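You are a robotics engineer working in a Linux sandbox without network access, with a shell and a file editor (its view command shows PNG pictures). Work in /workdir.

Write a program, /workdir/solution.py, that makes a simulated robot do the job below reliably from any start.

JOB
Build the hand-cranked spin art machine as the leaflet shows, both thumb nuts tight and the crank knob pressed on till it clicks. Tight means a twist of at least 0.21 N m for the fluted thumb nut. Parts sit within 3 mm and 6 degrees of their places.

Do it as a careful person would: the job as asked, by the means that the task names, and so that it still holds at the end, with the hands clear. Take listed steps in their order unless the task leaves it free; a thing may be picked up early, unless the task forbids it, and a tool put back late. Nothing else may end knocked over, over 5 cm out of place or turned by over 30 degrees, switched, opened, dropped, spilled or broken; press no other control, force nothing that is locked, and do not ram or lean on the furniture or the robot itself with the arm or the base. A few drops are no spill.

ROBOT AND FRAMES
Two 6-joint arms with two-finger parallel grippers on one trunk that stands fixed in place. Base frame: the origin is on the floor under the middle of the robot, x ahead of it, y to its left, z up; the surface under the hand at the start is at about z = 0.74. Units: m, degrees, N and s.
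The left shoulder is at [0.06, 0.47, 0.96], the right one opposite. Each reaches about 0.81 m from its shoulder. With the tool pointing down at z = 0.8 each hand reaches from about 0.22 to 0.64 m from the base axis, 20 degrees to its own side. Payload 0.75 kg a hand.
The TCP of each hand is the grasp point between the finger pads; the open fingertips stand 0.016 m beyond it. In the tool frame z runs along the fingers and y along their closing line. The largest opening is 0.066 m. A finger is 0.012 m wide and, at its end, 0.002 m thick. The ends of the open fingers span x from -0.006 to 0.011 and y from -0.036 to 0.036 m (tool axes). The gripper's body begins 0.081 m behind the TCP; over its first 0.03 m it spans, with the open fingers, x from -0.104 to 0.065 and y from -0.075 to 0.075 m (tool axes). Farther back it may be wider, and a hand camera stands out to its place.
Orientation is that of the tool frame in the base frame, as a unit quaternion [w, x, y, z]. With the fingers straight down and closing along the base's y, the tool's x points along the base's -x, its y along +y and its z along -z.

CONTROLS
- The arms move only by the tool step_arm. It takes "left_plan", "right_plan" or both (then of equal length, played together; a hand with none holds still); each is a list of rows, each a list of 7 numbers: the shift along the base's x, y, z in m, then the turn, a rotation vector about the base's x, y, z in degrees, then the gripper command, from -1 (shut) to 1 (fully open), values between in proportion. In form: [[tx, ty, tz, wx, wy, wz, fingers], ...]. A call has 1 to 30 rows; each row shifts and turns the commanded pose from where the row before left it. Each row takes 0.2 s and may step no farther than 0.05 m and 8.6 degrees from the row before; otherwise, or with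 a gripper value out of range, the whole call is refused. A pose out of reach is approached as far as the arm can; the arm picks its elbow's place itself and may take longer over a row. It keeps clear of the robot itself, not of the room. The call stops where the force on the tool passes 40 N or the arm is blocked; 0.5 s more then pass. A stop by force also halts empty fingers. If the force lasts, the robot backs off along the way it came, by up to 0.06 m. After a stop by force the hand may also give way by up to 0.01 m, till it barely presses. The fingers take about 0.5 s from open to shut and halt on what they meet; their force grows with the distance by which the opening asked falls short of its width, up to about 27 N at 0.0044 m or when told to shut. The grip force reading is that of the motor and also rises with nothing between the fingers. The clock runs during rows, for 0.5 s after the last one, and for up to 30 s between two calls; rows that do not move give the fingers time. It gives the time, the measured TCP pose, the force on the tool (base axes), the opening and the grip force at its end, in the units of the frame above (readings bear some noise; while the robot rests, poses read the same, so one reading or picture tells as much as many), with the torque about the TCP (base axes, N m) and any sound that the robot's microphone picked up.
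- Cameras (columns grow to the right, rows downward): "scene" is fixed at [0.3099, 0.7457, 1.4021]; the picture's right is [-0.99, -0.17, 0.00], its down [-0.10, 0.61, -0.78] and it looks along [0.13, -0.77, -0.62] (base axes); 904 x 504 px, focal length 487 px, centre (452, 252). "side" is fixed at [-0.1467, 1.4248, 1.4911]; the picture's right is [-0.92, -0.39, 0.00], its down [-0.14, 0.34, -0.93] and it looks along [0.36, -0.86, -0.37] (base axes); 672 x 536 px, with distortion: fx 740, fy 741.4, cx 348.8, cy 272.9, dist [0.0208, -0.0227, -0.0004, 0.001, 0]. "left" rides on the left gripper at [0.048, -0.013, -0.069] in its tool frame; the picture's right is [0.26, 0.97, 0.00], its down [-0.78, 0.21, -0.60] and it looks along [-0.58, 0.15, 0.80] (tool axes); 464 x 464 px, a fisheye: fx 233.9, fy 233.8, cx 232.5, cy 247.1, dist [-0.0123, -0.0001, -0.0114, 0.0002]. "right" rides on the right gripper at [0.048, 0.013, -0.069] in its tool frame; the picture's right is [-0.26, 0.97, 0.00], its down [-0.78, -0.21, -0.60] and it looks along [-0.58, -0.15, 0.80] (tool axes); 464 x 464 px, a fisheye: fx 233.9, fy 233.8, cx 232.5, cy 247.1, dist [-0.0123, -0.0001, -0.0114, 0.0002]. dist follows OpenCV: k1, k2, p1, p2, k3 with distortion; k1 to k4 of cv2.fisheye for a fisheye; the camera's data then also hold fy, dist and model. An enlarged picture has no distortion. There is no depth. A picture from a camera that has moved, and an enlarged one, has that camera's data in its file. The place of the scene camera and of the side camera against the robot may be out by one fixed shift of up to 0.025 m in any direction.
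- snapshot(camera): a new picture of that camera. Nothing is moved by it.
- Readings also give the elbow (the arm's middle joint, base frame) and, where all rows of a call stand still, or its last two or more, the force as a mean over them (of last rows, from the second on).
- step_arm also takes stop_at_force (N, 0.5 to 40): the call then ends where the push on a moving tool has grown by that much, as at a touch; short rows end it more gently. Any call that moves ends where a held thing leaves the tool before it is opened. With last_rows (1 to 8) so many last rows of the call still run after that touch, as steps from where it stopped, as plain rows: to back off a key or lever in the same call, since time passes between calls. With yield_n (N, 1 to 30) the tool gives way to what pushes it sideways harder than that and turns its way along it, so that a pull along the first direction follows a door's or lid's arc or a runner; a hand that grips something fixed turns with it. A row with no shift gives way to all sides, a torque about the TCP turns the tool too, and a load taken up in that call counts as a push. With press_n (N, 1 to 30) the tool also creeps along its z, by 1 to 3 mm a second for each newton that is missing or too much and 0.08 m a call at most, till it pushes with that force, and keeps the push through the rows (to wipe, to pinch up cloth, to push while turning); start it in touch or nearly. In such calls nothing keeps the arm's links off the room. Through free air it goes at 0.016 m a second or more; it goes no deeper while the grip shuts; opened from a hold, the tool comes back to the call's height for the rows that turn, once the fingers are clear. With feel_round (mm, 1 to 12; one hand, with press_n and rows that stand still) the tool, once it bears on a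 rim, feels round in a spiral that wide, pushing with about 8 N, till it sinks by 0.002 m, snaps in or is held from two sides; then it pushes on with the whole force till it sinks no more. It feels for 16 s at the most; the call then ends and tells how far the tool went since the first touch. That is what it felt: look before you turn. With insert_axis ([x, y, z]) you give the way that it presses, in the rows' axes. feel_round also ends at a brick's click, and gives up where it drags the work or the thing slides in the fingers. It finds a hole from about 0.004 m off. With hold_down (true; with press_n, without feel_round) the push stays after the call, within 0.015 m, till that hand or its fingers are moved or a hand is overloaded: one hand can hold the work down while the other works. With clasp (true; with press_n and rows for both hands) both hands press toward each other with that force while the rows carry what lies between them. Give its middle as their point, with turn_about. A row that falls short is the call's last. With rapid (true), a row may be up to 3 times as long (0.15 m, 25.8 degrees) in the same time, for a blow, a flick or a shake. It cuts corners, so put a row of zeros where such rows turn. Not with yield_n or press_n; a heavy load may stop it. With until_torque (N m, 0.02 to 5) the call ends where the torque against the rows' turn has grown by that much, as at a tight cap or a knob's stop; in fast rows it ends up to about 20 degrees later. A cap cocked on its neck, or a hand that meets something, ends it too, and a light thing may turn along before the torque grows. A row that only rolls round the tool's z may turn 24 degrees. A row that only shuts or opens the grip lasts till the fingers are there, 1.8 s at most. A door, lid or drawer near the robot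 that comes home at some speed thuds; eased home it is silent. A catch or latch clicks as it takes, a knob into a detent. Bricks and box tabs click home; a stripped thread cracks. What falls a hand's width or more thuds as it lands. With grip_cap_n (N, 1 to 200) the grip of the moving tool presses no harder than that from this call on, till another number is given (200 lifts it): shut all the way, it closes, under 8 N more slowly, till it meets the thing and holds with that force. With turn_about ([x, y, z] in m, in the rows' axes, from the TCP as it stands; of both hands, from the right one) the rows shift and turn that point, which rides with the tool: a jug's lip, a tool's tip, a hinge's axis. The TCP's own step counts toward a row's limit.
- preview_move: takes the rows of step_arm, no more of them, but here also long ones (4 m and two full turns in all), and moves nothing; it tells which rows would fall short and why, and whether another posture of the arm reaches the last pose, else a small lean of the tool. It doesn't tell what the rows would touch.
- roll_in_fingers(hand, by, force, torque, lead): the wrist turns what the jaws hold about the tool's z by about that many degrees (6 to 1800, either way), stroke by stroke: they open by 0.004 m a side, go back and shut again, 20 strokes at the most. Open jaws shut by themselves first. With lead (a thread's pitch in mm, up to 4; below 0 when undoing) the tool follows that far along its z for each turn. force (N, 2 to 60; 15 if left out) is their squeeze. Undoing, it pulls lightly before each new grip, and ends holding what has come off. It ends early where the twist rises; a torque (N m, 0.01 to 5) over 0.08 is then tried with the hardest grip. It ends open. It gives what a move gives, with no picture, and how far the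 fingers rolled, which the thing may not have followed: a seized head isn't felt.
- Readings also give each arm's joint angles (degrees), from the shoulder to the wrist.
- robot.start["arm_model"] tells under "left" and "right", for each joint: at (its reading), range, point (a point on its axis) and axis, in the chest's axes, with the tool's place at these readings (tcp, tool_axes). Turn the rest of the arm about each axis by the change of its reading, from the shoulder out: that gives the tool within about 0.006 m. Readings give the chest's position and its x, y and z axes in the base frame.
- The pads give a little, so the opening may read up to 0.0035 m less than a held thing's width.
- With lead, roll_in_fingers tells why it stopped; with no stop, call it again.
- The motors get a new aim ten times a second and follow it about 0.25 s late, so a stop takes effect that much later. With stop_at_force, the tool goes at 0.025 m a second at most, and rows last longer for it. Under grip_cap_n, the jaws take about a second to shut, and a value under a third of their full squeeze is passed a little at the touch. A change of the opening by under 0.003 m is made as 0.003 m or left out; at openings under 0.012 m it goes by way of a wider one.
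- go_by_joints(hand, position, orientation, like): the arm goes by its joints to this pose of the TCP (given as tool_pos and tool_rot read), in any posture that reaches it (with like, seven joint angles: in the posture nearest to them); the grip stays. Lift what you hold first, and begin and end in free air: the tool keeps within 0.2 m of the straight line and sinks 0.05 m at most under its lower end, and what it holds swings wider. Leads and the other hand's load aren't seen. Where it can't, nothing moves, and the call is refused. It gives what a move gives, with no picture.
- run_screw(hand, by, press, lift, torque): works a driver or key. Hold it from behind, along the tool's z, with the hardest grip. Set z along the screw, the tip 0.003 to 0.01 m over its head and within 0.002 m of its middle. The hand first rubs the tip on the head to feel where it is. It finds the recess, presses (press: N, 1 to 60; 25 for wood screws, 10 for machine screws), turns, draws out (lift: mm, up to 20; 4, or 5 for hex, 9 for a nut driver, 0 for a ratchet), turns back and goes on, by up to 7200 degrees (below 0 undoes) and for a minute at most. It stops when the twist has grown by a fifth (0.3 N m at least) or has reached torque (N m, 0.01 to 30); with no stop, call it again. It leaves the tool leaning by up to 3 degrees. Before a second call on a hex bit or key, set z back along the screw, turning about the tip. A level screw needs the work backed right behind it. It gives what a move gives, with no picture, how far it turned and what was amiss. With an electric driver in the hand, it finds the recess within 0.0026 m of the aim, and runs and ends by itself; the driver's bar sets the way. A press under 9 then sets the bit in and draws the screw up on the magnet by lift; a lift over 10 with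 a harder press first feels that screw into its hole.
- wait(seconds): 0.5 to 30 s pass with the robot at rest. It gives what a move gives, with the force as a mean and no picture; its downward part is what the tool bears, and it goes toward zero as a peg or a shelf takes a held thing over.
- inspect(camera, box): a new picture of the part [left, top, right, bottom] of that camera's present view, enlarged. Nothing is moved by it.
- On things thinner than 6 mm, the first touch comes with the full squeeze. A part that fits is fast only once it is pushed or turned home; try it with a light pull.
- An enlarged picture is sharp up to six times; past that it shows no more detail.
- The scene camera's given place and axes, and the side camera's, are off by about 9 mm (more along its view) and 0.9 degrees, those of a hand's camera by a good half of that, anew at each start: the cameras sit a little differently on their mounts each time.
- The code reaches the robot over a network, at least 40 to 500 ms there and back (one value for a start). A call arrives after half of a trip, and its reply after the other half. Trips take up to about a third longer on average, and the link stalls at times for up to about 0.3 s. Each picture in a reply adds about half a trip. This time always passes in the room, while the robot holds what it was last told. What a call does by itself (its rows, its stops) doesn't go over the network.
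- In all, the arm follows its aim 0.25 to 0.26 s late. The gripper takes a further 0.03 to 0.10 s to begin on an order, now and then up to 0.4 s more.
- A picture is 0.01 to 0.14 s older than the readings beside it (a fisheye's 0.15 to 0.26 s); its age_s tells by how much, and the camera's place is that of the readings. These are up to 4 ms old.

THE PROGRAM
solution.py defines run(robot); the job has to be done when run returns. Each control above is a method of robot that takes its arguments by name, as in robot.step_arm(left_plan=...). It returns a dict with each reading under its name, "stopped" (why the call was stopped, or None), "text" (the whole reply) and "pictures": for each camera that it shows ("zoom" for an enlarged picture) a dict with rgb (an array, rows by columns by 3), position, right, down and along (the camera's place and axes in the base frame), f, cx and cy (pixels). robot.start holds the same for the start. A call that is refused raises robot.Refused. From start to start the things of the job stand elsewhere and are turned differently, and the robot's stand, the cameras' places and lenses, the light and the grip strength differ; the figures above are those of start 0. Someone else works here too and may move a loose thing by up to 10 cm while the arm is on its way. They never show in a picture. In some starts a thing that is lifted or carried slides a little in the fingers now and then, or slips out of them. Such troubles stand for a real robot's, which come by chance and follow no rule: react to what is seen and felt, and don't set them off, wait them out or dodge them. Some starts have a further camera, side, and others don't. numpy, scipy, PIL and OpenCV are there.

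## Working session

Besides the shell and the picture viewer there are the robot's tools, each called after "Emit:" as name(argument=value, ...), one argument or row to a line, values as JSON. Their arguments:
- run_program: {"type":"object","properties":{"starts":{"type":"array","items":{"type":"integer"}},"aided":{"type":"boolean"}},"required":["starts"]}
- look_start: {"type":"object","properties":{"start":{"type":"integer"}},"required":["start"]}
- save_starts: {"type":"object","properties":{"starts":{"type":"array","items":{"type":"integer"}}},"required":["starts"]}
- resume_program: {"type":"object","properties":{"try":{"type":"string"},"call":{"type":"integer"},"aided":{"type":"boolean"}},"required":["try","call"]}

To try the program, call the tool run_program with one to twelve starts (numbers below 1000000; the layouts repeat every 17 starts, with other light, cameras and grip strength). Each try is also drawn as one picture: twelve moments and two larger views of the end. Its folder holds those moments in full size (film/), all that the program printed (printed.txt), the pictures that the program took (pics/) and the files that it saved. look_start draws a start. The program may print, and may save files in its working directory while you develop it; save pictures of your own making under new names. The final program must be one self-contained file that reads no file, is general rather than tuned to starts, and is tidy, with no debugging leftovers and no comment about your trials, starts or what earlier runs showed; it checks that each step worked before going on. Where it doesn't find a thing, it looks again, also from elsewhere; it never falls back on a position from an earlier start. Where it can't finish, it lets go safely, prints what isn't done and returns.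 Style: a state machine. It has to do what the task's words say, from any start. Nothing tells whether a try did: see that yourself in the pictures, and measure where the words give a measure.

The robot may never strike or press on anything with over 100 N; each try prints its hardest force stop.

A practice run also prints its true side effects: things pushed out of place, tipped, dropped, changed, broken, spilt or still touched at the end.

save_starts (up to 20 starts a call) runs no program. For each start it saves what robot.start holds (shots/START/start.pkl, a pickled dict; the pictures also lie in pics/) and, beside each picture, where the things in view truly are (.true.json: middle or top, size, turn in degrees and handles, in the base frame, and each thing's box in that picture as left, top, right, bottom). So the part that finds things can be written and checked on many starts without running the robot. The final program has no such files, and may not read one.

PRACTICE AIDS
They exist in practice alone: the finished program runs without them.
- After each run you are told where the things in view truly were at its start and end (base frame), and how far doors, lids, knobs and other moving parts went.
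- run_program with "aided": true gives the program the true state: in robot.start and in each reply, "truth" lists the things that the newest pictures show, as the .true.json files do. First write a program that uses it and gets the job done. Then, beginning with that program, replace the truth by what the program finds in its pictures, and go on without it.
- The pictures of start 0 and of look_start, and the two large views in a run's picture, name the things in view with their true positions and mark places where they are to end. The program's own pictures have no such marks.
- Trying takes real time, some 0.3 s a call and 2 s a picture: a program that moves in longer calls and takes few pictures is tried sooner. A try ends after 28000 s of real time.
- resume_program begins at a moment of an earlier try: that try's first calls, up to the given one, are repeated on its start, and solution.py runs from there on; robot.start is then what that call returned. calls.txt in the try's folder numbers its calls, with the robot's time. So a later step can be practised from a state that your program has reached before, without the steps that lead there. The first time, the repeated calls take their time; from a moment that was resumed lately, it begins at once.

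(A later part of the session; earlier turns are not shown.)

```bash
cd /workdir; ls runs | tail -12; ls runs/019_start11; cat src/l_task.py
```

```text
010_start7
011_start12
012_start11
013_start11
014_start11
015_start11
016_start11
017_start11
018_start1
018_start11
018_start5
019_start11
calls.txt
ck
film
film.png
fits.pkl
log.txt
pics
printed.txt
solution.py
texts.txt
from k_plan import *


# ---------------------------------------------------------------- the job

# A part, what it goes on, its seat there (mm), the heights over the seat at which it meets a guide (mm),
# and the angle after which it looks the same again if it is to lie in line with the base.
Step = collections.namedtuple("Step", "kind support seat entries period")
STEPS = (*(Step("bush", "base", (x, 0, BUSH_FOOT), (33,), 0) for x in (CRANK_X, MIDDLE_X, SPINDLE_X)),
         Step("crank gear", "base", (CRANK_X, 0, GEAR_FOOT), (25,), 90),
         Step("double gear", "base", (MIDDLE_X, 0, GEAR_FOOT), (25,), 0),
         Step("spindle gear", "base", (SPINDLE_X, 0, GEAR_FOOT), (25,), 90),
         *(Step("pillar", "base", (x, 0, PLATE_TOP), (59,), 0) for x in (STUD_X, -STUD_X)),
         Step("bridge", "base", (0, 0, BRIDGE_FOOT), (37, 21), 0),
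         *(Step("nut", "base", (x, 0, BRIDGE_TOP), (10,), 0) for x in (STUD_X, -STUD_X)),
         Step("teal bottle", "base", (-STUD_X, HOLDER_Y, PLATE_TOP), (14.3,), 0),
         Step("pink bottle", "base", (-STUD_X, -HOLDER_Y, PLATE_TOP), (14.3,), 0),
         Step("bowl", "bridge", (SPINDLE_X, 0, 8), (12,), 0),
         Step("cradle", "spindle gear", (0, 0, 57.3), (12.7,), 180),
         Step("canvas", "cradle", (0, 0, 17), (7,), 0),
         Step("ring", "bowl", (0, 0, 43.6), (8.4,), 0),
         Step("crank arm", "crank gear", (0, 0, 41.5), (12.5,), 360),
         Step("knob", "crank arm", (CRANK_THROW, 0, 9.7), (18.1,), 0))
TURNS = {"bridge": (0,), "cradle": (0, 90, 180, 270), "canvas": (0, 180), "crank arm": (0, 90, 180, 270)}
LANDMARKS = ("bridge", "bowl", "ring")
PATIENCE = 12


class Builder:
    """The state machine. Each state is a method that gives the next state, or None at the end."""

    def __init__(self, robot):
        self.robot, self.world = robot, World(robot)
        self.arm = self.move = None
        self.done, self.tries, self.scouted = 0, collections.Counter(), False

    def run(self, state):
        while state:
            try:
                state = state()
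            except (Setback, self.robot.Refused) as setback:
                self.trouble, state = setback, self.recover

    @property
    def step(self):
        return STEPS[min(self.done, len(STEPS) - 1)]

    @property
    def support(self):
        return next(thing for thing in self.world.things if thing.kind == self.step.support)

    def count(self, what):
        self.tries[what] += 1
        return self.tries[what]

    # -- getting about

    def travel(self, arm, goal):
        for other in self.world.arms.values():
            if other is not arm:
                self.park(other)
        self.arm, arm.parked = arm, False
        arm.glide(Space(self.world).route(arm, goal))

    def park(self, arm):
        if not arm.parked:
            arm.glide(Space(self.world).route(arm, pose(tool_rotation(0), (0.25, 0.42 * SIDES[arm.side], 1.03))))
            arm.parked = True

    def view(self, arm, point, distance, heading=0, lean=0):
        """Brings the arm's camera to look at a point. Tells whether it can get there."""
        goal = viewpoint(Space(self.world), arm, point, distance, heading, lean)
        if goal is not None:
            arm.asked = OPEN
            self.travel(arm, goal)
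            arm.rest()
        return goal is not None

    def nearer_arm(self, point):
        return self.world.arms["left" if point[1] > 0 else "right"]

    # -- finding things

    def calibrate(self):
        """Each arm learns its errors from its own fingers and from the base."""
        world = self.world
        for arm in world.arms.values():
            arm.take_aim()
        for side, arm in world.arms.items():
            for x, y in ((0.43, 0.1), (0.43, -0.1), (0.35, 0.25), (0.5, 0.0), (0.35, -0.25)):
                if self.view(arm, (x, y * SIDES[side], TABLE_Z), 0.33, -15 * SIDES[side]) and arm.calibrate_mount() \
                        and (world.base in world.look(arm) if world.base else world.find_base(arm)):
                    break
            else:
                raise Setback("the base is not to be seen")
            for heading, lean, distance in ((-60, 15, 0.3), (15, 25, 0.27)):
                if self.view(arm, world.base.middle + (0, 0.05 * SIDES[side], 0), distance, heading * SIDES[side], lean):
                    world.observe(arm, [arm.picture(), arm.close_up(world.base.points)], [world.base])
        return self.survey

    def vantages(self, wander=0.0):
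        grid = np.array([(x, side * y, 0) for side in (-1, 1) for x, y in ((-0.1, 0.12), (0.15, 0.12), (0.15, 0.42), (-0.1, 0.42))])
        random = np.random.default_rng(self.count("vantages"))
        return [(self.world.base.pose[:3, 3] + offset + wander * random.uniform(-1, 1, 3) * (0.07, 0.12, 0),
                 wander * random.uniform(-70, 70)) for offset in grid]

    def scan(self, point, heading, distance, kinds):
        world, arm = self.world, self.nearer_arm(point)
        if self.view(arm, point, distance, heading):
            world.look(arm)
            if not world.leaflet:
                world.find_leaflet(arm)
            world.discover(arm, kinds or world.missing())

    def survey(self):
        for point, heading in self.vantages():
            self.scan(point, heading, 0.3, KIT)
        for point, heading in self.vantages(1.0):
            if self.world.missing():
                self.scan(point, heading, 0.25, None)
        return self.choose

    def search(self):
        """Looks for the part that is due, first round where it was, and from new places each time."""
        world, kind = self.world, self.step.kind
        if self.count("search") > 5:
            raise Setback(f"the {kind} is not to be found")
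        if self.tries["search"] > 1:
            world.fallen.add(kind)
        places = self.vantages(1.0)
        for lost in [thing for thing in world.things if thing.kind == kind and thing.doubted][-1:]:
            places.sort(key=lambda place: np.linalg.norm(place[0] - lost.middle))
            places = [(lost.middle, heading) for _, heading in places[:2]] + places
        for point, heading in places:
            if not world.loose(kind):
                self.scan(point, heading, 0.24, None)
        return self.choose

    def scout(self):
        """Looks at the square that the next part goes on."""
        gear = self.support
        top = apply(gear.pose, (0, 0, self.step.seat[2] / 1e3))
        for arm in sorted(self.world.arms.values(), key=lambda arm: -top[1] * SIDES[arm.side]):
            for heading in (-30, 15):
                if self.view(arm, top, 0.16, heading * SIDES[arm.side], 10):
                    self.world.observe(arm, [arm.picture()], self.landmarks())
                    self.scouted = self.world.find_square(arm, gear)
                    if self.scouted:
                        return self.choose
        raise Setback(f"the square on the {gear.kind} is not to be seen")

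    def landmarks(self):
        return [self.world.base] + [thing for thing in self.world.certain if thing.seat is not None and thing.kind not in SQUARES
                                    and thing.kind in (*LANDMARKS, self.step.support)]

    # -- choosing

    def seats(self, part):
        """The poses in which the part is in its place, and what it costs that they are out of line with the base."""
        step, support = self.step, self.support
        place = apply(support.pose, np.array(step.seat) / 1e3)
        angles = yaw(support.pose) + support.square + np.array(TURNS.get(step.kind, ANY_WAY), float)
        half = (step.period or 360) / 2
        askew = np.abs((angles - yaw(self.world.base.pose) + half) % (2 * half) - half) * bool(step.period)
        return np.array([pose(rot_z(angle - part.square), place) for angle in angles]), np.minimum(askew / 15, 1) + askew / 90

    def best_move(self):
        parts = self.world.loose(self.step.kind)
        return plan(self.world, parts, *self.seats(parts[0]), self.step.entries[0] / 1e3 + 0.015)

    def choose(self):
        if self.done == len(STEPS):
            return self.finish
        kind = self.step.kind
        if not self.world.loose(kind):
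            return self.search
        if self.step.support in SQUARES and not self.scouted:
            return self.scout
        self.move = self.best_move()
        if kind == "bridge" and self.move.cost > 7 and self.count("tow") <= 2:
            return self.tow
        if self.move is NO_MOVE:
            for part in self.world.loose(kind):
                part.doubted = True
            raise Setback(f"the {kind} can't be taken")
        return self.approach

    # -- fetching

    def hover(self, arm, part, grasp):
        """Goes over a part and looks whether it is still there."""
        self.travel(arm, within_reach(arm, raised(part.pose @ grasp, HOVER)))
        arm.rest()
        self.world.look(arm)
        there = self.world.confirm(arm, part, self.round_pad(part, grasp))
        if not there:
            self.world.fallen |= {part.kind} if self.count("gone") > 1 else set()
            self.world.discover(arm, self.world.missing())
        return there

    @staticmethod
    def round_pad(part, grasp):
        points = part.points
        return points[np.linalg.norm(points - apply(part.pose @ grasp, PAD), axis=1) < 0.065]

    def approach(self):
        move = self.move
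        arm, part = move.arm, move.part
        arm.asked = opening_for(move.grasp.width)
        if not self.hover(arm, part, move.grasp.taken):
            return self.choose
        if part.kind in SQUARES and tilt(part.pose) < 20:
            self.world.find_square(arm, part)
        self.move = self.best_move() if self.world.loose(self.step.kind) else NO_MOVE
        if self.move.part is not part or self.move.arm is not arm:
            return self.choose if self.count("rethink") < PATIENCE else self.give_up
        off = difference(raised(part.pose @ self.move.grasp.taken, HOVER), arm.hand)
        arm.asked = opening_for(self.move.grasp.width)
        if np.linalg.norm(off[:2]) > 0.012 or np.linalg.norm(off[3:]) > 0.15:
            if not self.hover(arm, part, self.move.grasp.taken):
                return self.choose
        return self.take

    def reach_down(self, arm, part, grasp):
        """Lowers the fingers to a pose on the part, with a last look on the way."""
        arm.home_in(within_reach(arm, raised(part.pose @ grasp, HOVER)), PAD, 0.003, tries=2)
        arm.line(raised(part.pose @ grasp, 0.012), 0.015)
        arm.rest()
        arm.picture()
        if not self.world.confirm(arm, part, self.round_pad(part, grasp)):
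            raise Setback(f"the {part.kind} is not where it was")
        goal = part.pose @ grasp
        arm.line(raised(goal, 0.004), 0.006)
        arm.home_in(raised(goal, 0.004), PAD, 0.0012, 0.03, 3)
        arm.line(goal, 0.004, free=False)
        arm.home_in(goal, PAD, 0.0015, 0.03, 1, free=False)

    def take(self):
        arm, part, grasp = self.arm, self.move.part, self.move.grasp
        self.reach_down(arm, part, grasp.taken)
        arm.grip(0)
        if not self.grips():
            self.world.belief.reset(part, on_table(part))
            raise Setback(f"the fingers missed the {part.kind}")
        self.world.things.remove(part)
        arm.held, arm.grasp = part, grasp.held
        arm.line(within_reach(arm, raised(arm.hand, 0.015)), 0.008, free=False)
        arm.rest()
        self.look_at_hold()
        return self.carry

    def grips(self):
        return -0.006 < self.arm.opening - self.move.grasp.width < 0.003

    def look_at_hold(self, *also):
        arm = self.arm
        if not self.grips():
            raise Setback(f"the {arm.held.kind} has slipped")
        arm.own_things()
        views = [arm.picture(), arm.close_up(np.vstack([self.round_pad(arm.held, arm.grasp), *also]))]
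        self.world.check_hold(arm, views)
        return views

    def tow(self):
        """Pulls the bridge nearer by a finger in its hole."""
        bridge = self.world.loose("bridge")[0]
        way = towing(self.world, bridge)
        if way:
            arm, hook, pull = way
            arm.asked = 0.02
            turned_before = bridge.pose[:3, 0]
            if self.hover(arm, bridge, hook) and turned_before @ bridge.pose[:3, 0] > 0.9:
                arm.grip(0)
                self.reach_down(arm, bridge, hook)
                bridge.pose = bridge.pose @ shift(x=pull)
                self.world.belief.reset(bridge, spread([8, 8, 0.3], [0.3, 0.3, 4]))
                arm.line(bridge.pose @ hook, 0.01, free=False)
                arm.line(bridge.pose @ shift(x=-0.004) @ hook, free=False)
                arm.line(raised(arm.hand, HOVER), free=False)
                arm.asked = OPEN
                self.hover(arm, bridge, hook)
        return self.choose

    # -- placing

    @property
    def goal(self):
        move = self.move
        return self.seats(move.part)[0][move.seat] if move.spot is None else move.spot

    def hand_over_goal(self, height):
        return raised(self.goal, height) @ self.arm.grasp

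    def carry(self):
        height = self.step.entries[0] / 1e3 if self.move.spot is None else 0.0
        self.travel(self.arm, within_reach(self.arm, self.hand_over_goal(height + 0.012)))
        return self.insert if self.move.spot is None else self.set_down

    @property
    def offset(self):
        """The twist that takes the held part from its goal to where it is."""
        return difference(self.arm.hand @ inv(self.arm.grasp), self.goal)

    def sink(self, height, pace=0.005, free=False):
        """Lowers the part in one go till its foot is so high over its goal."""
        self.arm.line(self.hand_over_goal(height), pace, free=free)

    def feed(self, height, sway=0.0015, twist=0.0, patience=9, clear=np.inf):
        """Lowers the part in small steps, so that it presses lightly at most. Where it is held up, it is worked
        sideways and to and fro. Above the height `clear` it touches nothing. Tells whether it got down."""
        arm, bias, stalls, lowest = self.arm, np.zeros(2), 0, self.offset[2]
        lever = np.clip(arm.held.shape.radius, 0.04, 0.16)
        while self.offset[2] > height + 0.001 and stalls < patience:
            level = max(self.offset[2] - 0.002, height) - 0.0005 * min(stalls, 4)
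            search = max(stalls - 2, 0)
            aside = bias + sway * min(search / 2, 1.5) * np.array([np.cos(2.4 * search), np.sin(2.4 * search)])
            turn = np.radians(twist) * min(stalls, 4) / 4 * (-1) ** stalls
            arm.nudge(twisted(self.goal, np.r_[aside, level, 0, 0, turn]) @ arm.grasp, inv(arm.grasp)[:3, 3], lever,
                      free=level > clear)
            stalls = stalls + 1 if self.offset[2] > lowest - 0.0008 else 0
            lowest = min(lowest, self.offset[2]) if stalls == 0 else lowest
            bias = np.clip(bias - 0.6 * self.offset[:2], -0.002, 0.002) if stalls in (1, 2) else bias * 0.7
        return self.offset[2] <= height + 0.001

    def set_down(self):
        self.arm.rest()
        self.look_at_hold()
        self.sink(0.005)
        self.feed(0.0, 0.0, patience=2, clear=0.002)
        return self.release

    def line_up(self, entry):
        """Looks at the part and its seat, and brings the part's mouth right over its guide."""
        arm, world = self.arm, self.world
        arm.rest()
        guide = apply(self.goal, np.outer((0, entry), UP))
        views = self.look_at_hold(guide)
        world.observe(arm, views, self.landmarks())
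        self.sink(entry + 0.004, 0.004, free=True)
        arm.home_in(self.hand_over_goal(min(self.offset[2], entry + 0.004)), inv(arm.grasp)[:3, 3], 0.0009,
                    np.clip(arm.held.shape.radius, 0.04, 0.16), 3)

    def insert(self):
        step = self.step
        for entry in [entry / 1e3 for entry in step.entries]:
            self.line_up(entry)
            if step.kind == "nut":
                self.feed(entry - 0.003, patience=3, clear=entry)
                return self.tighten
            if not self.feed(max(entry - 0.006, 0.0), twist=4 * (step.kind in TURNS), clear=entry):
                raise Setback(f"the {step.kind} does not go on")
        if step.kind == "knob":
            return self.release
        if self.offset[2] > 0.005:
            self.sink(0.002, 0.006)
        if not self.feed(0.001, 0.0005, 10 * ("gear" in step.kind), 7) and self.offset[2] > 0.0035:
            raise Setback(f"the {step.kind} does not go home")
        return self.release

    def let_go(self):
        """Opens the fingers and rises. The part is taken to stay where it was."""
        arm, part = self.arm, self.arm.held
        arm.own_things()
        arm.grip(opening_for(self.move.grasp.width))
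        arm.held = None
        self.world.add(part, on_table(part))
        arm.line(within_reach(arm, raised(arm.hand, HOVER)), 0.012, free=False)

    def release(self):
        arm, part, goal = self.arm, self.arm.held, self.goal
        self.let_go()
        if self.move.spot is not None:
            part.pose = goal
            self.hover(arm, part, self.move.grasp.held)
            return self.choose
        return self.press if part.kind == "knob" else self.check

    def tighten(self):
        arm, part = self.arm, self.arm.held
        for _ in range(4):
            reply = self.robot.roll_in_fingers(hand=arm.side, by=1800, force=15, torque=0.35, lead=1.25)
            arm.read(reply)
            if "twist" in reply["text"]:
                break
        arm.held, arm.asked = None, opening_for(self.move.grasp.width)
        self.world.add(part, on_table(part))
        self.withdraw()
        return self.check

    def withdraw(self):
        """Rises straight up from where the robot's own feeling left the hand."""
        arm = self.arm
        arm.aim = forward(arm.side, arm.q)[0]
        arm.send([raised(arm.aim, HOVER * k / 4) for k in range(1, 5)])
        arm.aim = forward(arm.side, arm.q - arm.sag(arm.q))[0]
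        arm.take_aim()

    def press(self):
        """Pushes the knob down with the shut fingers till it clicks."""
        knob = self.move.part
        arm, touch = pressing(self.world, knob)
        arm.asked = OPEN
        self.travel(arm, within_reach(arm, raised(knob.pose @ touch, 0.03)))
        arm.rest()
        self.world.observe(arm, [arm.picture()], self.landmarks())
        if not self.world.confirm(arm, knob, knob.points):
            raise Setback("the knob is not on its pin")
        arm.grip(0)
        arm.line(raised(knob.pose @ touch, 0.003), 0.005)
        arm.home_in(raised(knob.pose @ touch, 0.003), (0, 0, TIP), 0.001, 0.03, 3)
        for force in (12, 20, 30):
            arm.send([arm.aim] * 8, press_n=force, insert_axis=[0, 0, -1])
            if "click" in arm.reply["text"]:
                break
        self.withdraw()
        arm.grip(OPEN)
        return self.check

    def check(self):
        """Looks whether the part is in its seat. If it isn't, it counts as loose again."""
        arm, world, part, goal = self.arm, self.world, self.move.part, self.goal
        arm.rest()
        part.pose = goal
        world.settle()
        views = [arm.picture(), arm.close_up(self.round_pad(part, self.move.grasp.held))]
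        world.observe(arm, views, self.landmarks())
        part.pose = goal = self.goal
        part.score = fit_alone(views, arm.camera, part, world.scene(arm), spread([1, 1, 3], [2, 2, 8]), 5).overall
        off = difference(part.pose, goal)
        if part.score < GOOD_FIT or np.linalg.norm(off[:3]) > 0.0028 or tilt(part.pose) > 4:
            part.doubted = part.score < GOOD_FIT
            raise Setback(f"the {part.kind} is not in its seat")
        part.pose = pose(rot_z(yaw(part.pose)), (*part.pose[:2, 3], goal[2, 3]))
        part.seat = inv(world.base.pose) @ part.pose
        world.settle()
        self.done, self.tries, self.scouted = self.done + 1, collections.Counter(), False
        return self.choose

    # -- ends

    def recover(self):
        arm = self.arm
        if self.count("setback") > PATIENCE or self.tries["search"] > 5:
            return self.give_up
        if not self.world.base:
            return self.calibrate
        if arm.held and self.grips():
            arm.line(within_reach(arm, raised(arm.hand, 0.012)), 0.006, free=False)
            return self.carry
        if arm.held:
            arm.own_things()
            arm.held.doubted = True
            self.world.add(arm.held, on_table(arm.held))
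            self.world.fallen.add(arm.held.kind)
            arm.held = None
        arm.grip(max(arm.asked, opening_for(arm.opening)))
        self.withdraw()
        return self.choose

    def give_up(self):
        print("Not done:", ", ".join(step.kind for step in STEPS[self.done:]), f"({self.trouble})")
        return None

    def finish(self):
        for arm in self.world.arms.values():
            self.park(arm)
        return None


def run(robot):
    builder = Builder(robot)
    builder.run(builder.calibrate)
```

```bash
cd /workdir; cat src/a_geom.py src/b_kin.py src/g_arm.py
```

```text
import collections
import functools

import numpy as np
import cv2
from scipy import ndimage, optimize, spatial


# ---------------------------------------------------------------- geometry

UP = np.array([0.0, 0.0, 1.0])


def unit(v):
    v = np.asarray(v, float)
    return v / max(np.linalg.norm(v), 1e-12)


def rot(vec):
    """Rotation matrix of a rotation vector in radians."""
    return cv2.Rodrigues(np.asarray(vec, float))[0]


def rotvec(R):
    w = np.array([R[2, 1] - R[1, 2], R[0, 2] - R[2, 0], R[1, 0] - R[0, 1]]) / 2
    s, c = np.linalg.norm(w), (np.trace(R[:3, :3]) - 1) / 2
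    if c < -0.9:
        return cv2.Rodrigues(np.ascontiguousarray(R[:3, :3]))[0].ravel()
    return w * (np.arctan2(s, c) / s if s > 1e-12 else 1.0)


def rot_z(degrees):
    return rot([0, 0, np.radians(degrees)])


def pose(R=None, p=(0, 0, 0)):
    T = np.eye(4)
    if R is not None:
        T[:3, :3] = R
    T[:3, 3] = p
    return T


def shift(x=0.0, y=0.0, z=0.0):
    return pose(None, (x, y, z))


def inv(T):
    return pose(T[:3, :3].T, -T[:3, :3].T @ T[:3, 3])


def twisted(T, twist):
    """A pose shifted and turned about its own origin, both in the outer frame's axes."""
    return pose(rot(twist[3:]) @ T[:3, :3], T[:3, 3] + twist[:3])


def difference(goal, T):
    """The twist that takes a pose to the goal."""
    return np.r_[goal[:3, 3] - T[:3, 3], rotvec(goal[:3, :3] @ T[:3, :3].T)]


def raised(T, height):
    return shift(z=height) @ T


def tilt(T):
    return np.degrees(np.arccos(np.clip(T[2, 2], -1, 1)))


def yaw(T):
    return np.degrees(np.arctan2(T[1, 0], T[0, 0]))


def apply(T, points):
    return np.asarray(points, float) @ T[:3, :3].T + T[:3, 3]


def quat_matrix(q):
    w, x, y, z = unit(q)
    return np.array([[1 - 2 * (y * y + z * z), 2 * (x * y - w * z), 2 * (x * z + w * y)],
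                     [2 * (x * y + w * z), 1 - 2 * (x * x + z * z), 2 * (y * z - w * x)],
                     [2 * (x * z - w * y), 2 * (y * z + w * x), 1 - 2 * (x * x + y * y)]])


def matrix_quat(R):
    vec = rotvec(R)
    angle = np.linalg.norm(vec)
    return np.r_[np.cos(angle / 2), np.sin(angle / 2) * unit(vec)]
from a_geom import *


# ---------------------------------------------------------------- arm kinematics

SIDES = {"left": 1.0, "right": -1.0}
ELBOW_OFFSET, UPPER_ARM, FOREARM, HAND = 0.05955, 0.3, 0.3, 0.1998
JOINT_LOW = np.array([-165.0, -95, 10, -110, 22, -165])
JOINT_HIGH = np.array([165.0, 68.5, 170, 110, 120, 165])


def shoulder(side):
    return np.array([0.06, 0.47 * SIDES[side], 0.96])


def forward(side, q):
    """Tool pose, joint points and joint axes for six joint angles in degrees."""
    s = SIDES[side]
    offsets = (shoulder(side), (0, 0, 0), (ELBOW_OFFSET, 0, UPPER_ARM), (0, 0, 0), (0, 0, FOREARM), (0, 0, 0))
    local = np.array([(0, 0, -s), (0, 1, 0), (0, 1, 0), (0, 0, -s), (0, 1, 0), (0, 0, -s)], float)
    T, points, axes = np.eye(4), [], []
    for offset, axis, angle in zip(offsets, local, np.radians(q)):
        T = T @ pose(rot(axis * angle), offset)
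        points.append(T[:3, 3])
        axes.append(T[:3, :3] @ axis)
    return T @ shift(z=HAND), np.array(points), np.array(axes)


def jacobian(side, q):
    """Tool shift (m) and turn (rad) per degree of each joint."""
    T, points, axes = forward(side, q)
    return np.radians(np.vstack([np.cross(axes, T[:3, 3] - points).T, axes.T]))


def inverse(side, T):
    """Joint angles for one tool pose or a stack of them; a pose out of reach gives a straight elbow."""
    s = SIDES[side]
    R = T[..., :3, :3]
    d = T[..., :3, 3] - HAND * R[..., 2] - shoulder(side)
    yaw, out, high = np.arctan2(d[..., 1], d[..., 0]), np.hypot(d[..., 0], d[..., 1]), d[..., 2]
    upper, crook = np.hypot(ELBOW_OFFSET, UPPER_ARM), np.arctan2(ELBOW_OFFSET, UPPER_ARM)
    bend = np.arccos(np.clip((out ** 2 + high ** 2 - upper ** 2 - FOREARM ** 2) / (2 * upper * FOREARM), -1, 1))
    first = np.arctan2(out, high) - np.arctan2(FOREARM * np.sin(bend), upper + FOREARM * np.cos(bend))
    cy, sy = np.cos(yaw)[..., None], np.sin(yaw)[..., None]
    cp, sp = np.cos(first + bend)[..., None], np.sin(first + bend)[..., None]
    ahead = cy * R[..., 0, :] + sy * R[..., 1, :]
    x, y, z = cp * ahead - sp * R[..., 2, :], cy * R[..., 1, :] - sy * R[..., 0, :], sp * ahead + cp * R[..., 2, :]
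    return np.degrees(np.stack([-s * yaw, first - crook, bend + crook, -s * np.arctan2(y[..., 2], x[..., 2]),
                                np.arccos(np.clip(z[..., 2], -1, 1)), -s * np.arctan2(z[..., 1], -z[..., 0])], -1))


def tool_rotation(heading, lean=0.0):
    """Fingers down and leaning toward the heading, which is also the way that the hand's camera faces."""
    return rot_z(heading) @ rot([0, np.radians(180 - lean), 0])
from f_belief import *


# ---------------------------------------------------------------- one arm: its calibration, its moves and its camera

OPEN, TIP, PAD = 0.066, 0.016, np.array([0.0007, 0.0, 0.012])


class Setback(Exception):
    """A step did not work out."""


class Stopped(Setback):
    """The robot cut a move short."""


class Arm:
    """Works in true hand poses. Its error is made of joint offsets, the stand's twist, the hand's twist and a drift."""

    OFFSETS, STAND, WRIST, DRIFT = slice(0, 6), slice(6, 12), slice(12, 18), slice(18, 24)
    SPREAD = np.r_[1.2, 0.8, 1.0, 3.5, 2.5, 3.5, np.diag(spread([1.5, 1.5, 3], 0.15)), np.diag(spread(1, 0.3)),
                   np.diag(spread(0.7, 0.15))]
    FINGER_FRAME = shift(0.0027, 0, -0.0015)
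    DEAD_BAND = np.array([0.12, 0.8, 0.36, 0.08, 0.2, 0.17])
    JITTER = np.array([0.04, 0.06, 0.1, 0.05, 0.08, 0.06])

    def __init__(self, robot, side, belief):
        self.robot, self.side, self.belief = robot, side, belief
        self.error = np.zeros(len(self.SPREAD))
        belief.reset(self, np.diag(self.SPREAD))
        self.lead = np.outer([-1, 1], self.DEAD_BAND)
        self.way = np.zeros(6)
        self.asked, self.held, self.grasp, self.parked = OPEN, None, None, False
        self.read(robot.start)
        self.aim = forward(side, self.q - self.sag(self.q))[0]
        self.looked_at = self.q
        self.view, self.white = View(robot.start["pictures"][side]), None
        self.mount = inv(forward(side, self.q)[0]) @ self.view.given

    # -- calibration

    def correct(self, change):
        self.error += change

    def frames(self):
        stand = twisted(shift(*shoulder(self.side)), self.error[self.STAND]) @ shift(*-shoulder(self.side))
        return stand, twisted(self.FINGER_FRAME, self.error[self.WRIST] + self.error[self.DRIFT])

    def hand_at(self, q):
        stand, wrist = self.frames()
        return stand @ forward(self.side, q + self.error[self.OFFSETS])[0] @ wrist

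    def joints_for(self, hands):
        stand, wrist = self.frames()
        return inverse(self.side, inv(stand) @ hands @ inv(wrist)) - self.error[self.OFFSETS]

    def reach(self, hands):
        """From the shoulder to the wrist."""
        stand, wrist = self.frames()
        return (inv(stand) @ hands @ inv(wrist) @ shift(z=-HAND))[..., :3, 3] - shoulder(self.side)

    @property
    def hand(self):
        return self.hand_at(self.q)

    @property
    def camera(self):
        return self.hand @ self.mount

    def sensitivity(self, point):
        """The twist about a point that rides on the hand, for each part of the error."""
        hand, points, axes = forward(self.side, self.q + self.error[self.OFFSETS])

        def turns(about, pivots):
            return np.vstack([np.cross(about, point - pivots).T, about.T])

        def frame(about, pivot):
            return np.hstack([np.vstack([about.T, np.zeros((3, 3))]), turns(about, pivot)])
        wrist = frame(hand[:3, :3].T, hand[:3, 3])
        return np.hstack([np.radians(turns(axes, points)), frame(np.eye(3), shoulder(self.side)), wrist, wrist])

    def calibrate_mount(self):
        """Finds the camera's true place on the hand from the open fingers. Tells whether that worked."""
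        self.white = None
        views = [self.picture(), self.picture([132, 110, 332, 310])]
        hand = pose(tool_rotation(0), (0, 0, 1))
        things, camera = hand_things(hand, OPEN), hand @ self.mount
        for used, mm, degrees in ((views[:1], 6, 0.5), (views, 1.5, 0.3)):
            fit = Fit(used, camera, things[:2], things, np.vstack([spread(mm, degrees), np.zeros((12, 6))]), rounds=5)
            camera = fit.camera
        if fit.overall > 0.6:
            self.mount = inv(hand) @ camera
        return fit.overall > 0.6

    # -- readings and pictures

    def read(self, reply):
        """Takes the joint angles from a reply, sharpened by the finer readings of the tool and the elbow."""
        side = self.side
        q = np.delete(reply[side + "_joint angles"], 2).astype(float)
        tool, points, axes = forward(side, q)
        elbow = np.radians(np.cross(axes, points[2] - points).T) * [1, 1, 0, 0, 0, 0]
        off = difference(pose(quat_matrix(reply[side + "_tool_rot"]), reply[side + "_tool_pos"]), tool)
        weight = 1 / np.repeat([0.035, 0.035, 1e-4, 7e-4, 3e-4], 3)
        self.q = q + np.linalg.lstsq(np.vstack([np.eye(6), jacobian(side, q), elbow]) * weight[:, None],
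                                     np.r_[np.zeros(6), off, reply[side + "_elbow"] - points[2]] * weight, rcond=None)[0]
        self.opening, self.force = reply[side + "_opening"], np.array(reply[side + "_force"])
        self.reply = reply

    def rest(self, seconds=0.5):
        self.read(self.robot.wait(seconds=seconds))

    def picture(self, box=None):
        travel = np.linalg.norm(self.q - self.looked_at)
        kept = np.ones(len(self.error))
        kept[self.DRIFT] = np.exp(-travel / 30)
        self.belief.fade(self, kept, np.diag(self.SPREAD * np.sqrt(1 - kept ** 2)))
        self.error, self.looked_at = self.error * kept, self.q
        if box is None:
            self.view = View(self.robot.snapshot(camera=self.side)["pictures"][self.side], self.white)
            self.white = self.view.white
            return self.view
        return View(self.robot.inspect(camera=self.side, box=[int(x) for x in box])["pictures"]["zoom"], self.white)

    def pixels(self, points):
        return self.view.project(apply(inv(self.camera), np.atleast_2d(points)))

    def close_up(self, points, margin=10):
        """An enlarged picture of the part of the view that shows these points."""
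        pixels = np.clip(self.pixels(points), 0, self.view.size)
        half = np.clip(np.ptp(pixels, axis=0).max() / 2 + margin, 40, 120)
        middle = np.clip((pixels.min(0) + pixels.max(0)) / 2, half, self.view.size - half)
        return self.picture([*middle - half, *middle + half])

    def own_things(self):
        """What of the hand and its load may hide things."""
        hand = self.hand
        if self.held:
            self.held.pose = hand @ inv(self.grasp)
        return hand_things(hand, self.opening + 0.001 * bool(self.held)) + [self.held] * bool(self.held)

    # -- moves

    @staticmethod
    def sag(q):
        upper, fore = np.sin(np.radians(q[1] + 11)), np.sin(np.radians(q[1] + q[2]))
        return np.array([0, 0.8 * upper + 0.53 * fore, 0.45 * fore, 0, 0, 0])

    def take_aim(self):
        """Sets the commanded pose outright, so that it is known exactly."""
        reply = self.robot.go_by_joints(hand=self.side, position=self.aim[:3, 3].tolist(),
                                        orientation=matrix_quat(self.aim[:3, :3]).tolist(),
                                        like=np.insert(self.q, 2, 0).tolist())
        self.read(reply)

    def send(self, aims, **options):
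        """Commands these poses in turn, one a row."""
        rows = []
        for aim in aims:
            step = difference(aim, self.aim)
            parts = int(max(np.linalg.norm(step[:3]) / 0.049, np.linalg.norm(step[3:]) / np.radians(8.5))) + 1
            rows += [[*step[:3] / parts, *np.degrees(step[3:]) / parts, 2 * self.asked / OPEN - 1]] * parts
            self.aim = aim
        for first in range(0, len(rows), 30):
            self.absorb(self.robot.step_arm(**{self.side + "_plan": np.array(rows[first:first + 30]).tolist()}, **options))

    def absorb(self, reply):
        self.read(reply)
        if reply["stopped"]:
            self.aim, self.way = forward(self.side, self.q)[0], np.zeros(6)
            raise Stopped(reply["stopped"])

    def command(self, q):
        """The pose to ask for so that the joints come to rest at these angles."""
        lead = self.lead.mean(0) + self.way * (self.lead[1] - self.lead[0]) / 2
        return forward(self.side, q - self.sag(q) + lead)[0]

    def follow(self, path, free=True, **options):
        """Goes through joint angles, leading each joint by its dead band. Moves in free air teach it the bands."""
        aims, last = [], self.q
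        for q in path:
            moving = np.abs(q - last) > 0.02
            self.way = np.where(moving, np.sign(q - last), self.way * 0.5)
            aims.append(self.command(q))
            last = np.where(moving, q, last)
        # The robot leaves out very small turns; a slight roll and its undoing make it take the last pose in full.
        roll = pose(rot_z(0.6 * SIDES[self.side] * (1 if self.way[5] > 0 else -1)))
        self.send(aims[:-1] + [aims[-1] @ roll, aims[-1]], **options)
        if free and np.linalg.norm(self.reach(self.hand)) < 0.592:
            miss = np.clip(self.q - path[-1], -1, 1) * (np.abs(self.way) > 0.9)
            self.lead -= miss * np.where(np.outer([-1, 1], self.way) > 0, 0.5, 0.3)
            middle, band = self.lead.mean(0), (self.lead[1] - self.lead[0]) / 2
            self.lead = middle + np.outer([-1, 1], np.clip(band, 0.5 * self.DEAD_BAND, 1.6 * self.DEAD_BAND))

    def glide(self, hands, pace=0.035, **options):
        """Goes through hand poses that lie close together, at about this pace a row, easing in and out."""
        steps = np.array([difference(b, a) for a, b in zip(hands, hands[1:])])
        effort = np.maximum(np.linalg.norm(steps[:, :3], axis=1) / pace, np.linalg.norm(steps[:, 3:], axis=1) / 0.125)
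        done = np.r_[0, np.cumsum(effort + 1e-6)]
        count = int(np.ceil(done[-1] + min(done[-1], 1.5)))
        speed = np.minimum(np.minimum(np.arange(count) + 1.5, count - np.arange(count)), 2.5)
        joints = self.joints_for(np.array(hands))
        stops = np.cumsum(speed) / speed.sum() * done[-1]
        self.follow(np.array([np.interp(stops, done, joints[:, j]) for j in range(6)]).T, **options)

    def line(self, goal, pace=0.02, **options):
        self.glide(straight(self.hand, goal), pace, **options)

    def miss(self, goal, point):
        """The twist that takes a point of the hand to where the goal puts it."""
        return difference(goal @ shift(*point), self.hand @ shift(*point))

    def nudge(self, goal, point, lever=0.06, **options):
        """One small move toward the goal. Only joints that help are moved, and they are spared a change of direction."""
        weight = np.array([1, 1, 0.5, lever, lever, lever])
        off = self.miss(goal, point) * weight
        J = self.sensitivity(apply(self.hand, point))[:, self.OFFSETS] * weight[:, None]
        offers = []
        for used in (np.arange(1, 64)[:, None] >> np.arange(6)) & 1 > 0:
            change = np.zeros(6)
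            change[used] = np.linalg.solve(J[:, used].T @ J[:, used] + 5e-8 * np.eye(used.sum()), J[:, used].T @ off)
            jitter = used * np.where(change * self.way > 0, self.JITTER, self.JITTER + 0.15 * self.DEAD_BAND)
            offers.append((np.sum((off - J @ change) ** 2) + np.sum((J * jitter) ** 2) + 5e-8 * change @ change, change))
        self.follow([self.q + min(offers, key=lambda offer: offer[0])[1]], **options)

    def home_in(self, goal, point, within=0.0005, lever=0.06, tries=6, **options):
        """Nudges the hand till a point of it is where the goal puts it. Gives what is left."""
        for attempt in range(tries + 1):
            off = np.linalg.norm(self.miss(goal, point) * [1, 1, 0.5, lever, lever, lever])
            if off < within or attempt == tries:
                return off
            self.nudge(goal, point, lever, **options)

    def grip(self, opening, rows=1, **options):
        self.asked = float(np.clip(opening, 0, OPEN))
        self.send([self.aim] * rows, **options)


def straight(start, goal):
    step = difference(goal, start)
    count = int(max(np.linalg.norm(step[:3]) / 0.01, np.linalg.norm(step[3:]) / 0.06)) + 1
    return [twisted(start, step * k / count) for k in range(count + 1)]
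```

```bash
cd /workdir; cat dev/harness.py; grep -n "roll" runs/019_start11/calls.txt | cut -c1-200; grep -n -i -A3 "rolled" runs/019_start11/texts.txt | cut -c1-900 | head -60
```

```text
"""Dev harness: logging, checkpoints, resume. Settings in /workdir/dev/ctl.json: {"resume": [folder, n], "stop": done, "setbacks": n}"""
import sys,os,json,time,io,traceback; sys.path[:0]=['/workdir/src','/workdir/dev']
os.environ.setdefault('OMP_NUM_THREADS','1')
import pickle
import l_task, i_world, f_belief, e_vision, g_arm
from l_task import *
cv2.setNumThreads(1)
np.set_printoptions(precision=1,suppress=True,linewidth=250)
REG={**{'S'+k:v for k,v in SHAPES.items()},**{'Q'+k:v for k,v in SQUARES.items()},**{'U'+k:v for k,v in UNDER_SQUARES.items()},'F1':FINGERS[1],'F-1':FINGERS[-1],'palm':PALM,'deck':DECK,'stand':LEAFLET_STAND}
BACK={id(v):k for k,v in REG.items()}
class P(pickle.Pickler):
    def persistent_id(s,o):
        if isinstance(o,Proxy): return 'robot'
        if isinstance(o,View): return ('view',o.white,o.size,o.f,o.middle,o.fisheye,getattr(o,'radii',None) if o.fisheye else None)
        return BACK.get(id(o))
class U(pickle.Unpickler):
    robot=None
    def persistent_load(s,k):
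        if isinstance(k,tuple):
            v=View.__new__(View); _,v.white,v.size,v.f,v.middle,v.fisheye,v.radii=k; v.angles=np.linspace(0,1.45,3000); return v
        return s.robot if k=='robot' else REG[k]
def loadp(path,robot=None):
    u=U(open(path,'rb')); u.robot=robot; return u.load()
class Halt(Exception): pass
class Proxy:
    def __init__(s,r,n=0): s.r,s.n,s.start,s.Refused,s.t,s.texts=r,n,r.start,r.Refused,0,open('texts.txt','w')
    def __getattr__(s,k):
        f=getattr(s.r,k)
        def g(**a):
            s.n+=1
            try: r=f(**a)
            except s.Refused as e: log('REFUSED',k,e); raise
            s.t=r.get('t',s.t) or s.t
            for p in r.get('pictures',{}).values(): p['n']=s.n
            if 'truth' in r: s.truth=r['truth']
            if k not in('snapshot','inspect'):
                extra=' | '.join(l for l in r['text'].split('\n') if not l.startswith(('left_','right_','chest','t:')))
                print(s.n,k,{x:y for x,y in a.items() if 'plan' not in x},extra,[(x,y) for x,y in r.items() if 'sound' in x],file=s.texts,flush=True)
                if r.get('stopped') or k=='roll_in_fingers' or 'press_n' in a or any(w in extra for w in('thud','click','crack')): log('  !',k,extra[:400])
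            return r
        return g
LOG=None; R=None; FITS=[]
def log(*a): print('%d %.0fs'%(R.n,R.t),*a,file=LOG,flush=True)
def mm(x): return np.asarray(x)*1e3
def tw(x): return np.r_[x[:3]*1e3,np.degrees(x[3:])]
_v=View.__init__
def vinit(s,p,white=None): _v(s,p,white); s.n=p.get('n',0); s.meta={k:v for k,v in p.items() if k!='rgb'}
View.__init__=vinit
def snap(tag,views,camera,subjects,things):
    FITS.append(dict(n=R.n,tag=tag,views=[(v.n,v.meta,v.white) for v in views],camera=camera,sub=[(t.kind,t.pose,BACK.get(id(t.shape))) for t in subjects],things=[(t.kind,t.pose,BACK.get(id(t.shape))) for t in things if t not in subjects]))
def wrap(cls,name,after,before=None):
    f=getattr(cls,name)
    def g(s,*a,**k):
        b=before(s,*a,**k) if before else None
        r=f(s,*a,**k); after(s,r,b,*a,**k); return r
    setattr(cls,name,g)
def _obs(W,r,b,arm,views,subs):
    if subs:
        log('  obs',arm.side[0],'d',tw(difference(arm.hand,b)),' '.join('%s%s:%.0f'%('' if t in r else '~',t.kind,t.score*100) for t in subs)); snap('obs',views,arm.camera,subs,W.scene(arm))
wrap(World,'observe',_obs,lambda W,arm,v,s:arm.hand)
def _hold(W,r,b,arm,views):
    d=difference(inv(arm.grasp),inv(b)); log('  hold',r,'%.0f'%(arm.held.score*100),'moved(tool)',tw(d),'open %.1f'%(arm.opening*1e3)); sc=W.scene(arm); snap('hold',views,arm.camera,[arm.held],sc)
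wrap(World,'check_hold',_hold,lambda W,arm,v:arm.grasp)
wrap(World,'discover',lambda W,r,b,arm,k:log('  found',[(t.kind,round(t.score*100),tuple(np.round(t.pose[:2,3]*1e3).astype(int).tolist())) for t in r],'missing',W.missing()))
wrap(World,'find_square',lambda W,r,b,arm,g:log('  square',r,'%.2f'%g.square_score,'%.1f'%g.square,'vs base %.1f'%((yaw(g.pose)+g.square-yaw(W.base.pose)+45)%90-45)))
wrap(World,'look',lambda W,r,b,arm:[log('  doubted',t.kind,mm(t.pose[:2,3])) for t in W.things if t.doubted and t not in b],lambda W,arm:[t for t in W.things if t.doubted])
wrap(World,'find_leaflet',lambda W,r,b,arm:log('  leaflet',W.leaflet and mm(W.leaflet.pose[:2,3]-W.base.pose[:2,3])))
wrap(Arm,'calibrate_mount',lambda a,r,b:log('  mount',r))
wrap(Arm,'home_in',lambda a,r,b,goal,point,*x,**k:R.n>b and log('  home %.1f in %d'%(r*1e3,R.n-b),tw(difference(a.hand@shift(*point),goal@shift(*point)))),lambda a,*x,**k:R.n)
def off(B): return tw(difference(B.arm.hand@inv(B.arm.grasp),B.goal))
wrap(Builder,'sink',lambda B,r,b,h,*x,**k:log('  sink to %.1f'%(h*1e3),off(B)))
TR=[]
wrap(Arm,'nudge',lambda a,r,b,*x,**k:a.held and BB and TR.append('(%.1f %.1f|%.1f)'%tuple(off(BB[0])[:3])))
BB=[]
wrap(Builder,'feed',lambda B,r,b,h,*x,**k:log('  feed to %.1f'%(h*1e3),r,''.join(TR),off(B)[3:],'F',B.arm.force),lambda *a,**k:TR.clear())
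def _mv(B,m,b):
    if m.part: log('  plan %.1f'%m.cost,m.arm.side,m.part.kind,mm(m.part.pose[:2,3]),'lean %.0f'%(180-tilt(m.part.pose@m.grasp.taken)),'seat' if m.spot is None else 'spot %s'%mm(m.spot[:2,3]),'cpu %.1f'%(time.process_time()-b))
wrap(Builder,'best_move',_mv,lambda B:time.process_time())
_fa=e_vision.fit_alone
def fa(views,camera,thing,things,root,rounds=4):
    b=thing.pose; r=_fa(views,camera,thing,things,root,rounds); log('  alone',thing.kind,'%.0f'%(r.overall*100),tw(difference(thing.pose,b))); snap('alone',views,camera,[thing],things); return r
l_task.fit_alone=fa
def run(robot):
    global LOG,R
    ctl=json.load(open('/workdir/dev/ctl.json')); LOG=open('log.txt','w'); os.makedirs('ck',exist_ok=True); R=Proxy(robot)
    if ctl.get('resume') and robot.start.get('t',0)>0:
        folder,n=ctl['resume'][os.getcwd().split('start')[-1]]; R.n=n; B,name=loadp('/workdir/runs/%s/ck/%d.pkl'%(folder,n),R); state=getattr(B,name); exec(ctl.get('exec',''),globals(),{'B':B})
        if ctl.get('state'): state=getattr(B,ctl['state'])
    else: B=Builder(R); state=B.calibrate
    BB.append(B); setbacks=0; t0=time.time()
    try:
        while state:
            name=state.__name__
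            if name in('choose','insert','tighten','press','release','take','survey','check','finish'): P(open('ck/%d.pkl'%R.n,'wb')).dump((B,name))
            if B.done>=ctl.get('stop',99) or B.tries['search']>=ctl.get('searches',9) or setbacks>=ctl.get('setbacks',99): break
            log(name.upper(),B.done,B.step.kind)
            try: state=state()
            except (Setback,robot.Refused) as e:
                log('SETBACK',e); B.trouble,state=e,B.recover; setbacks+=1
    except Exception: log('CRASH',traceback.format_exc())
    log('END done',B.done,'real %.0f cpu %.0f'%(time.time()-t0,time.process_time())); pickle.dump(FITS,open('fits.pkl','wb'))
439:439 575.5 s roll_in_fingers
440:440 600.4 s roll_in_fingers
441:441 670.5 s roll_in_fingers
442:442 744.6 s roll_in_fingers
21:439 roll_in_fingers {'hand': 'right', 'by': 1800, 'force': 15, 'torque': 0.35, 'lead': 1.25} fingers rolled: 153.0 | strokes: 5 | stopped: the arm has no room for the strokes []
22:440 roll_in_fingers {'hand': 'right', 'by': 1800, 'force': 15, 'torque': 0.35, 'lead': 1.25} fingers rolled: 3.0 | strokes: 3 | stopped: the arm has no room for the strokes []
23:441 roll_in_fingers {'hand': 'right', 'by': 1800, 'force': 15, 'torque': 0.35, 'lead': 1.25} fingers rolled: 301.0 | strokes: 4 []
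24:442 roll_in_fingers {'hand': 'right', 'by': 1800, 'force': 15, 'torque': 0.35, 'lead': 1.25} fingers rolled: 313.0 | strokes: 4 []
25-443 step_arm {} right joints allow a turn about the tool's z of: [30.0, -310.0] []
26-444 go_by_joints {'hand': 'right', 'position': [0.3849468194066397, -0.11350783995178809, 0.8800149211096124], 'orientation': [0.02898643670117072, -0.723602666066507, -0.6896044798243562, 0.0021516400700868155], 'like': [46.27182299699894, 31.41610619246731, 0.0, 81.37010125153292, 3.572239049136293, 68.78737571685328, 137.73137490954045]}  []
27-445 wait {'seconds': 0.5}  []
```

```bash
cd /workdir; W=260 python3 dev/lg.py 019_start11 420 450; sed -n 15,30p runs/019_start11/texts.txt | cut -c1-250; sed -n 434,446p runs/019_start11/calls.txt
```

```text
426 hold True 86 moved(tool) [0.2 0 -0.9 -0.4 1.5 -0.4] open 27.7
426 CARRY 9 nut
427 INSERT 9 nut
430 hold True 95 moved(tool) [0.1 0 -0.1 0.1 -0.1 -0.3] open 27.7
430 obs r d [0.3 -0.2 -0.3 -0.1 -0.1 -0.1] base:84 bridge:95
431 sink to 14.0 [-0.2 -0.4 13.7 0 0.1 -0.2]
438 feed to 7.0 False (-0.5 -0.7|11.1)(-0.4 -0.5|9.2)(-0.5 -0.4|8.5)(-0.4 -0.3|8.4)(-0.4 -0.3|8.4)(-0.4 -0.3|8.4)(-0.4 -0.3|8.4) [-0.1 0.3 -0.1] F [0.5 1. 13.4]
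438 TIGHTEN 9 nut
439 ! roll_in_fingers fingers rolled: 153.0 | strokes: 5 | stopped: the arm has no room for the strokes
440 ! roll_in_fingers fingers rolled: 3.0 | strokes: 3 | stopped: the arm has no room for the strokes
441 ! roll_in_fingers fingers rolled: 301.0 | strokes: 4
442 ! roll_in_fingers fingers rolled: 313.0 | strokes: 4
444 CHECK 9 nut
447 obs r d [0.2 -0.2 -0.2 0 0 0 ] base:95 bridge:83
447 alone nut 88 [-0.2 0.1 5.6 0.5 0.6 -3.8]
447 SETBACK the nut is not in its seat
447 RECOVER 9 nut
450 CHOOSE 9 nut
450 plan 0.3 right nut [389.4 -106. ] lean 1 seat cpu 0.7
450 APPROACH 9 nut
433 step_arm {} right joints allow a turn about the tool's z of: [170.0, -170.0] []
434 step_arm {} right joints allow a turn about the tool's z of: [170.0, -170.0] []
435 step_arm {} right joints allow a turn about the tool's z of: [170.0, -170.0] []
436 step_arm {} right joints allow a turn about the tool's z of: [170.0, -170.0] []
437 step_arm {} right joints allow a turn about the tool's z of: [170.0, -170.0] []
438 step_arm {} right joints allow a turn about the tool's z of: [170.0, -170.0] []
439 roll_in_fingers {'hand': 'right', 'by': 1800, 'force': 15, 'torque': 0.35, 'lead': 1.25} fingers rolled: 153.0 | strokes: 5 | stopped: the arm has no room for the strokes []
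440 roll_in_fingers {'hand': 'right', 'by': 1800, 'force': 15, 'torque': 0.35, 'lead': 1.25} fingers rolled: 3.0 | strokes: 3 | stopped: the arm has no room for the strokes []
441 roll_in_fingers {'hand': 'right', 'by': 1800, 'force': 15, 'torque': 0.35, 'lead': 1.25} fingers rolled: 301.0 | strokes: 4 []
442 roll_in_fingers {'hand': 'right', 'by': 1800, 'force': 15, 'torque': 0.35, 'lead': 1.25} fingers rolled: 313.0 | strokes: 4 []
443 step_arm {} right joints allow a turn about the tool's z of: [30.0, -310.0] []
444 go_by_joints {'hand': 'right', 'position': [0.3849468194066397, -0.11350783995178809, 0.8800149211096124], 'orientation': [0.02898643670117072, -0.723602666066507, -0.6896044798243562, 0.0021516400700868155], 'like': [46.27182299699894, 31.416106
445 wait {'seconds': 0.5}  []
448 step_arm {} right joints allow a turn about the tool's z of: [30.0, -310.0] []
449 step_arm {} right joints allow a turn about the tool's z of: [30.0, -310.0] []
450 go_by_joints {'hand': 'right', 'position': [0.38393037003951874, -0.11487635252095106, 0.9197788615561576], 'orientation': [0.028494775203618226, -0.7234392679526799, -0.6896966556050097, 0.011924622318993248], 'like': [46.24885062544475, 29.3434
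434 545.0 s step_arm
435 546.1 s step_arm
436 547.1 s step_arm
437 548.2 s step_arm
438 549.2 s step_arm
439 575.5 s roll_in_fingers
440 600.4 s roll_in_fingers
441 670.5 s roll_in_fingers
442 744.6 s roll_in_fingers
443 746.0 s step_arm
444 746.9 s go_by_joints
445 748.0 s wait
446 748.2 s snapshot
```

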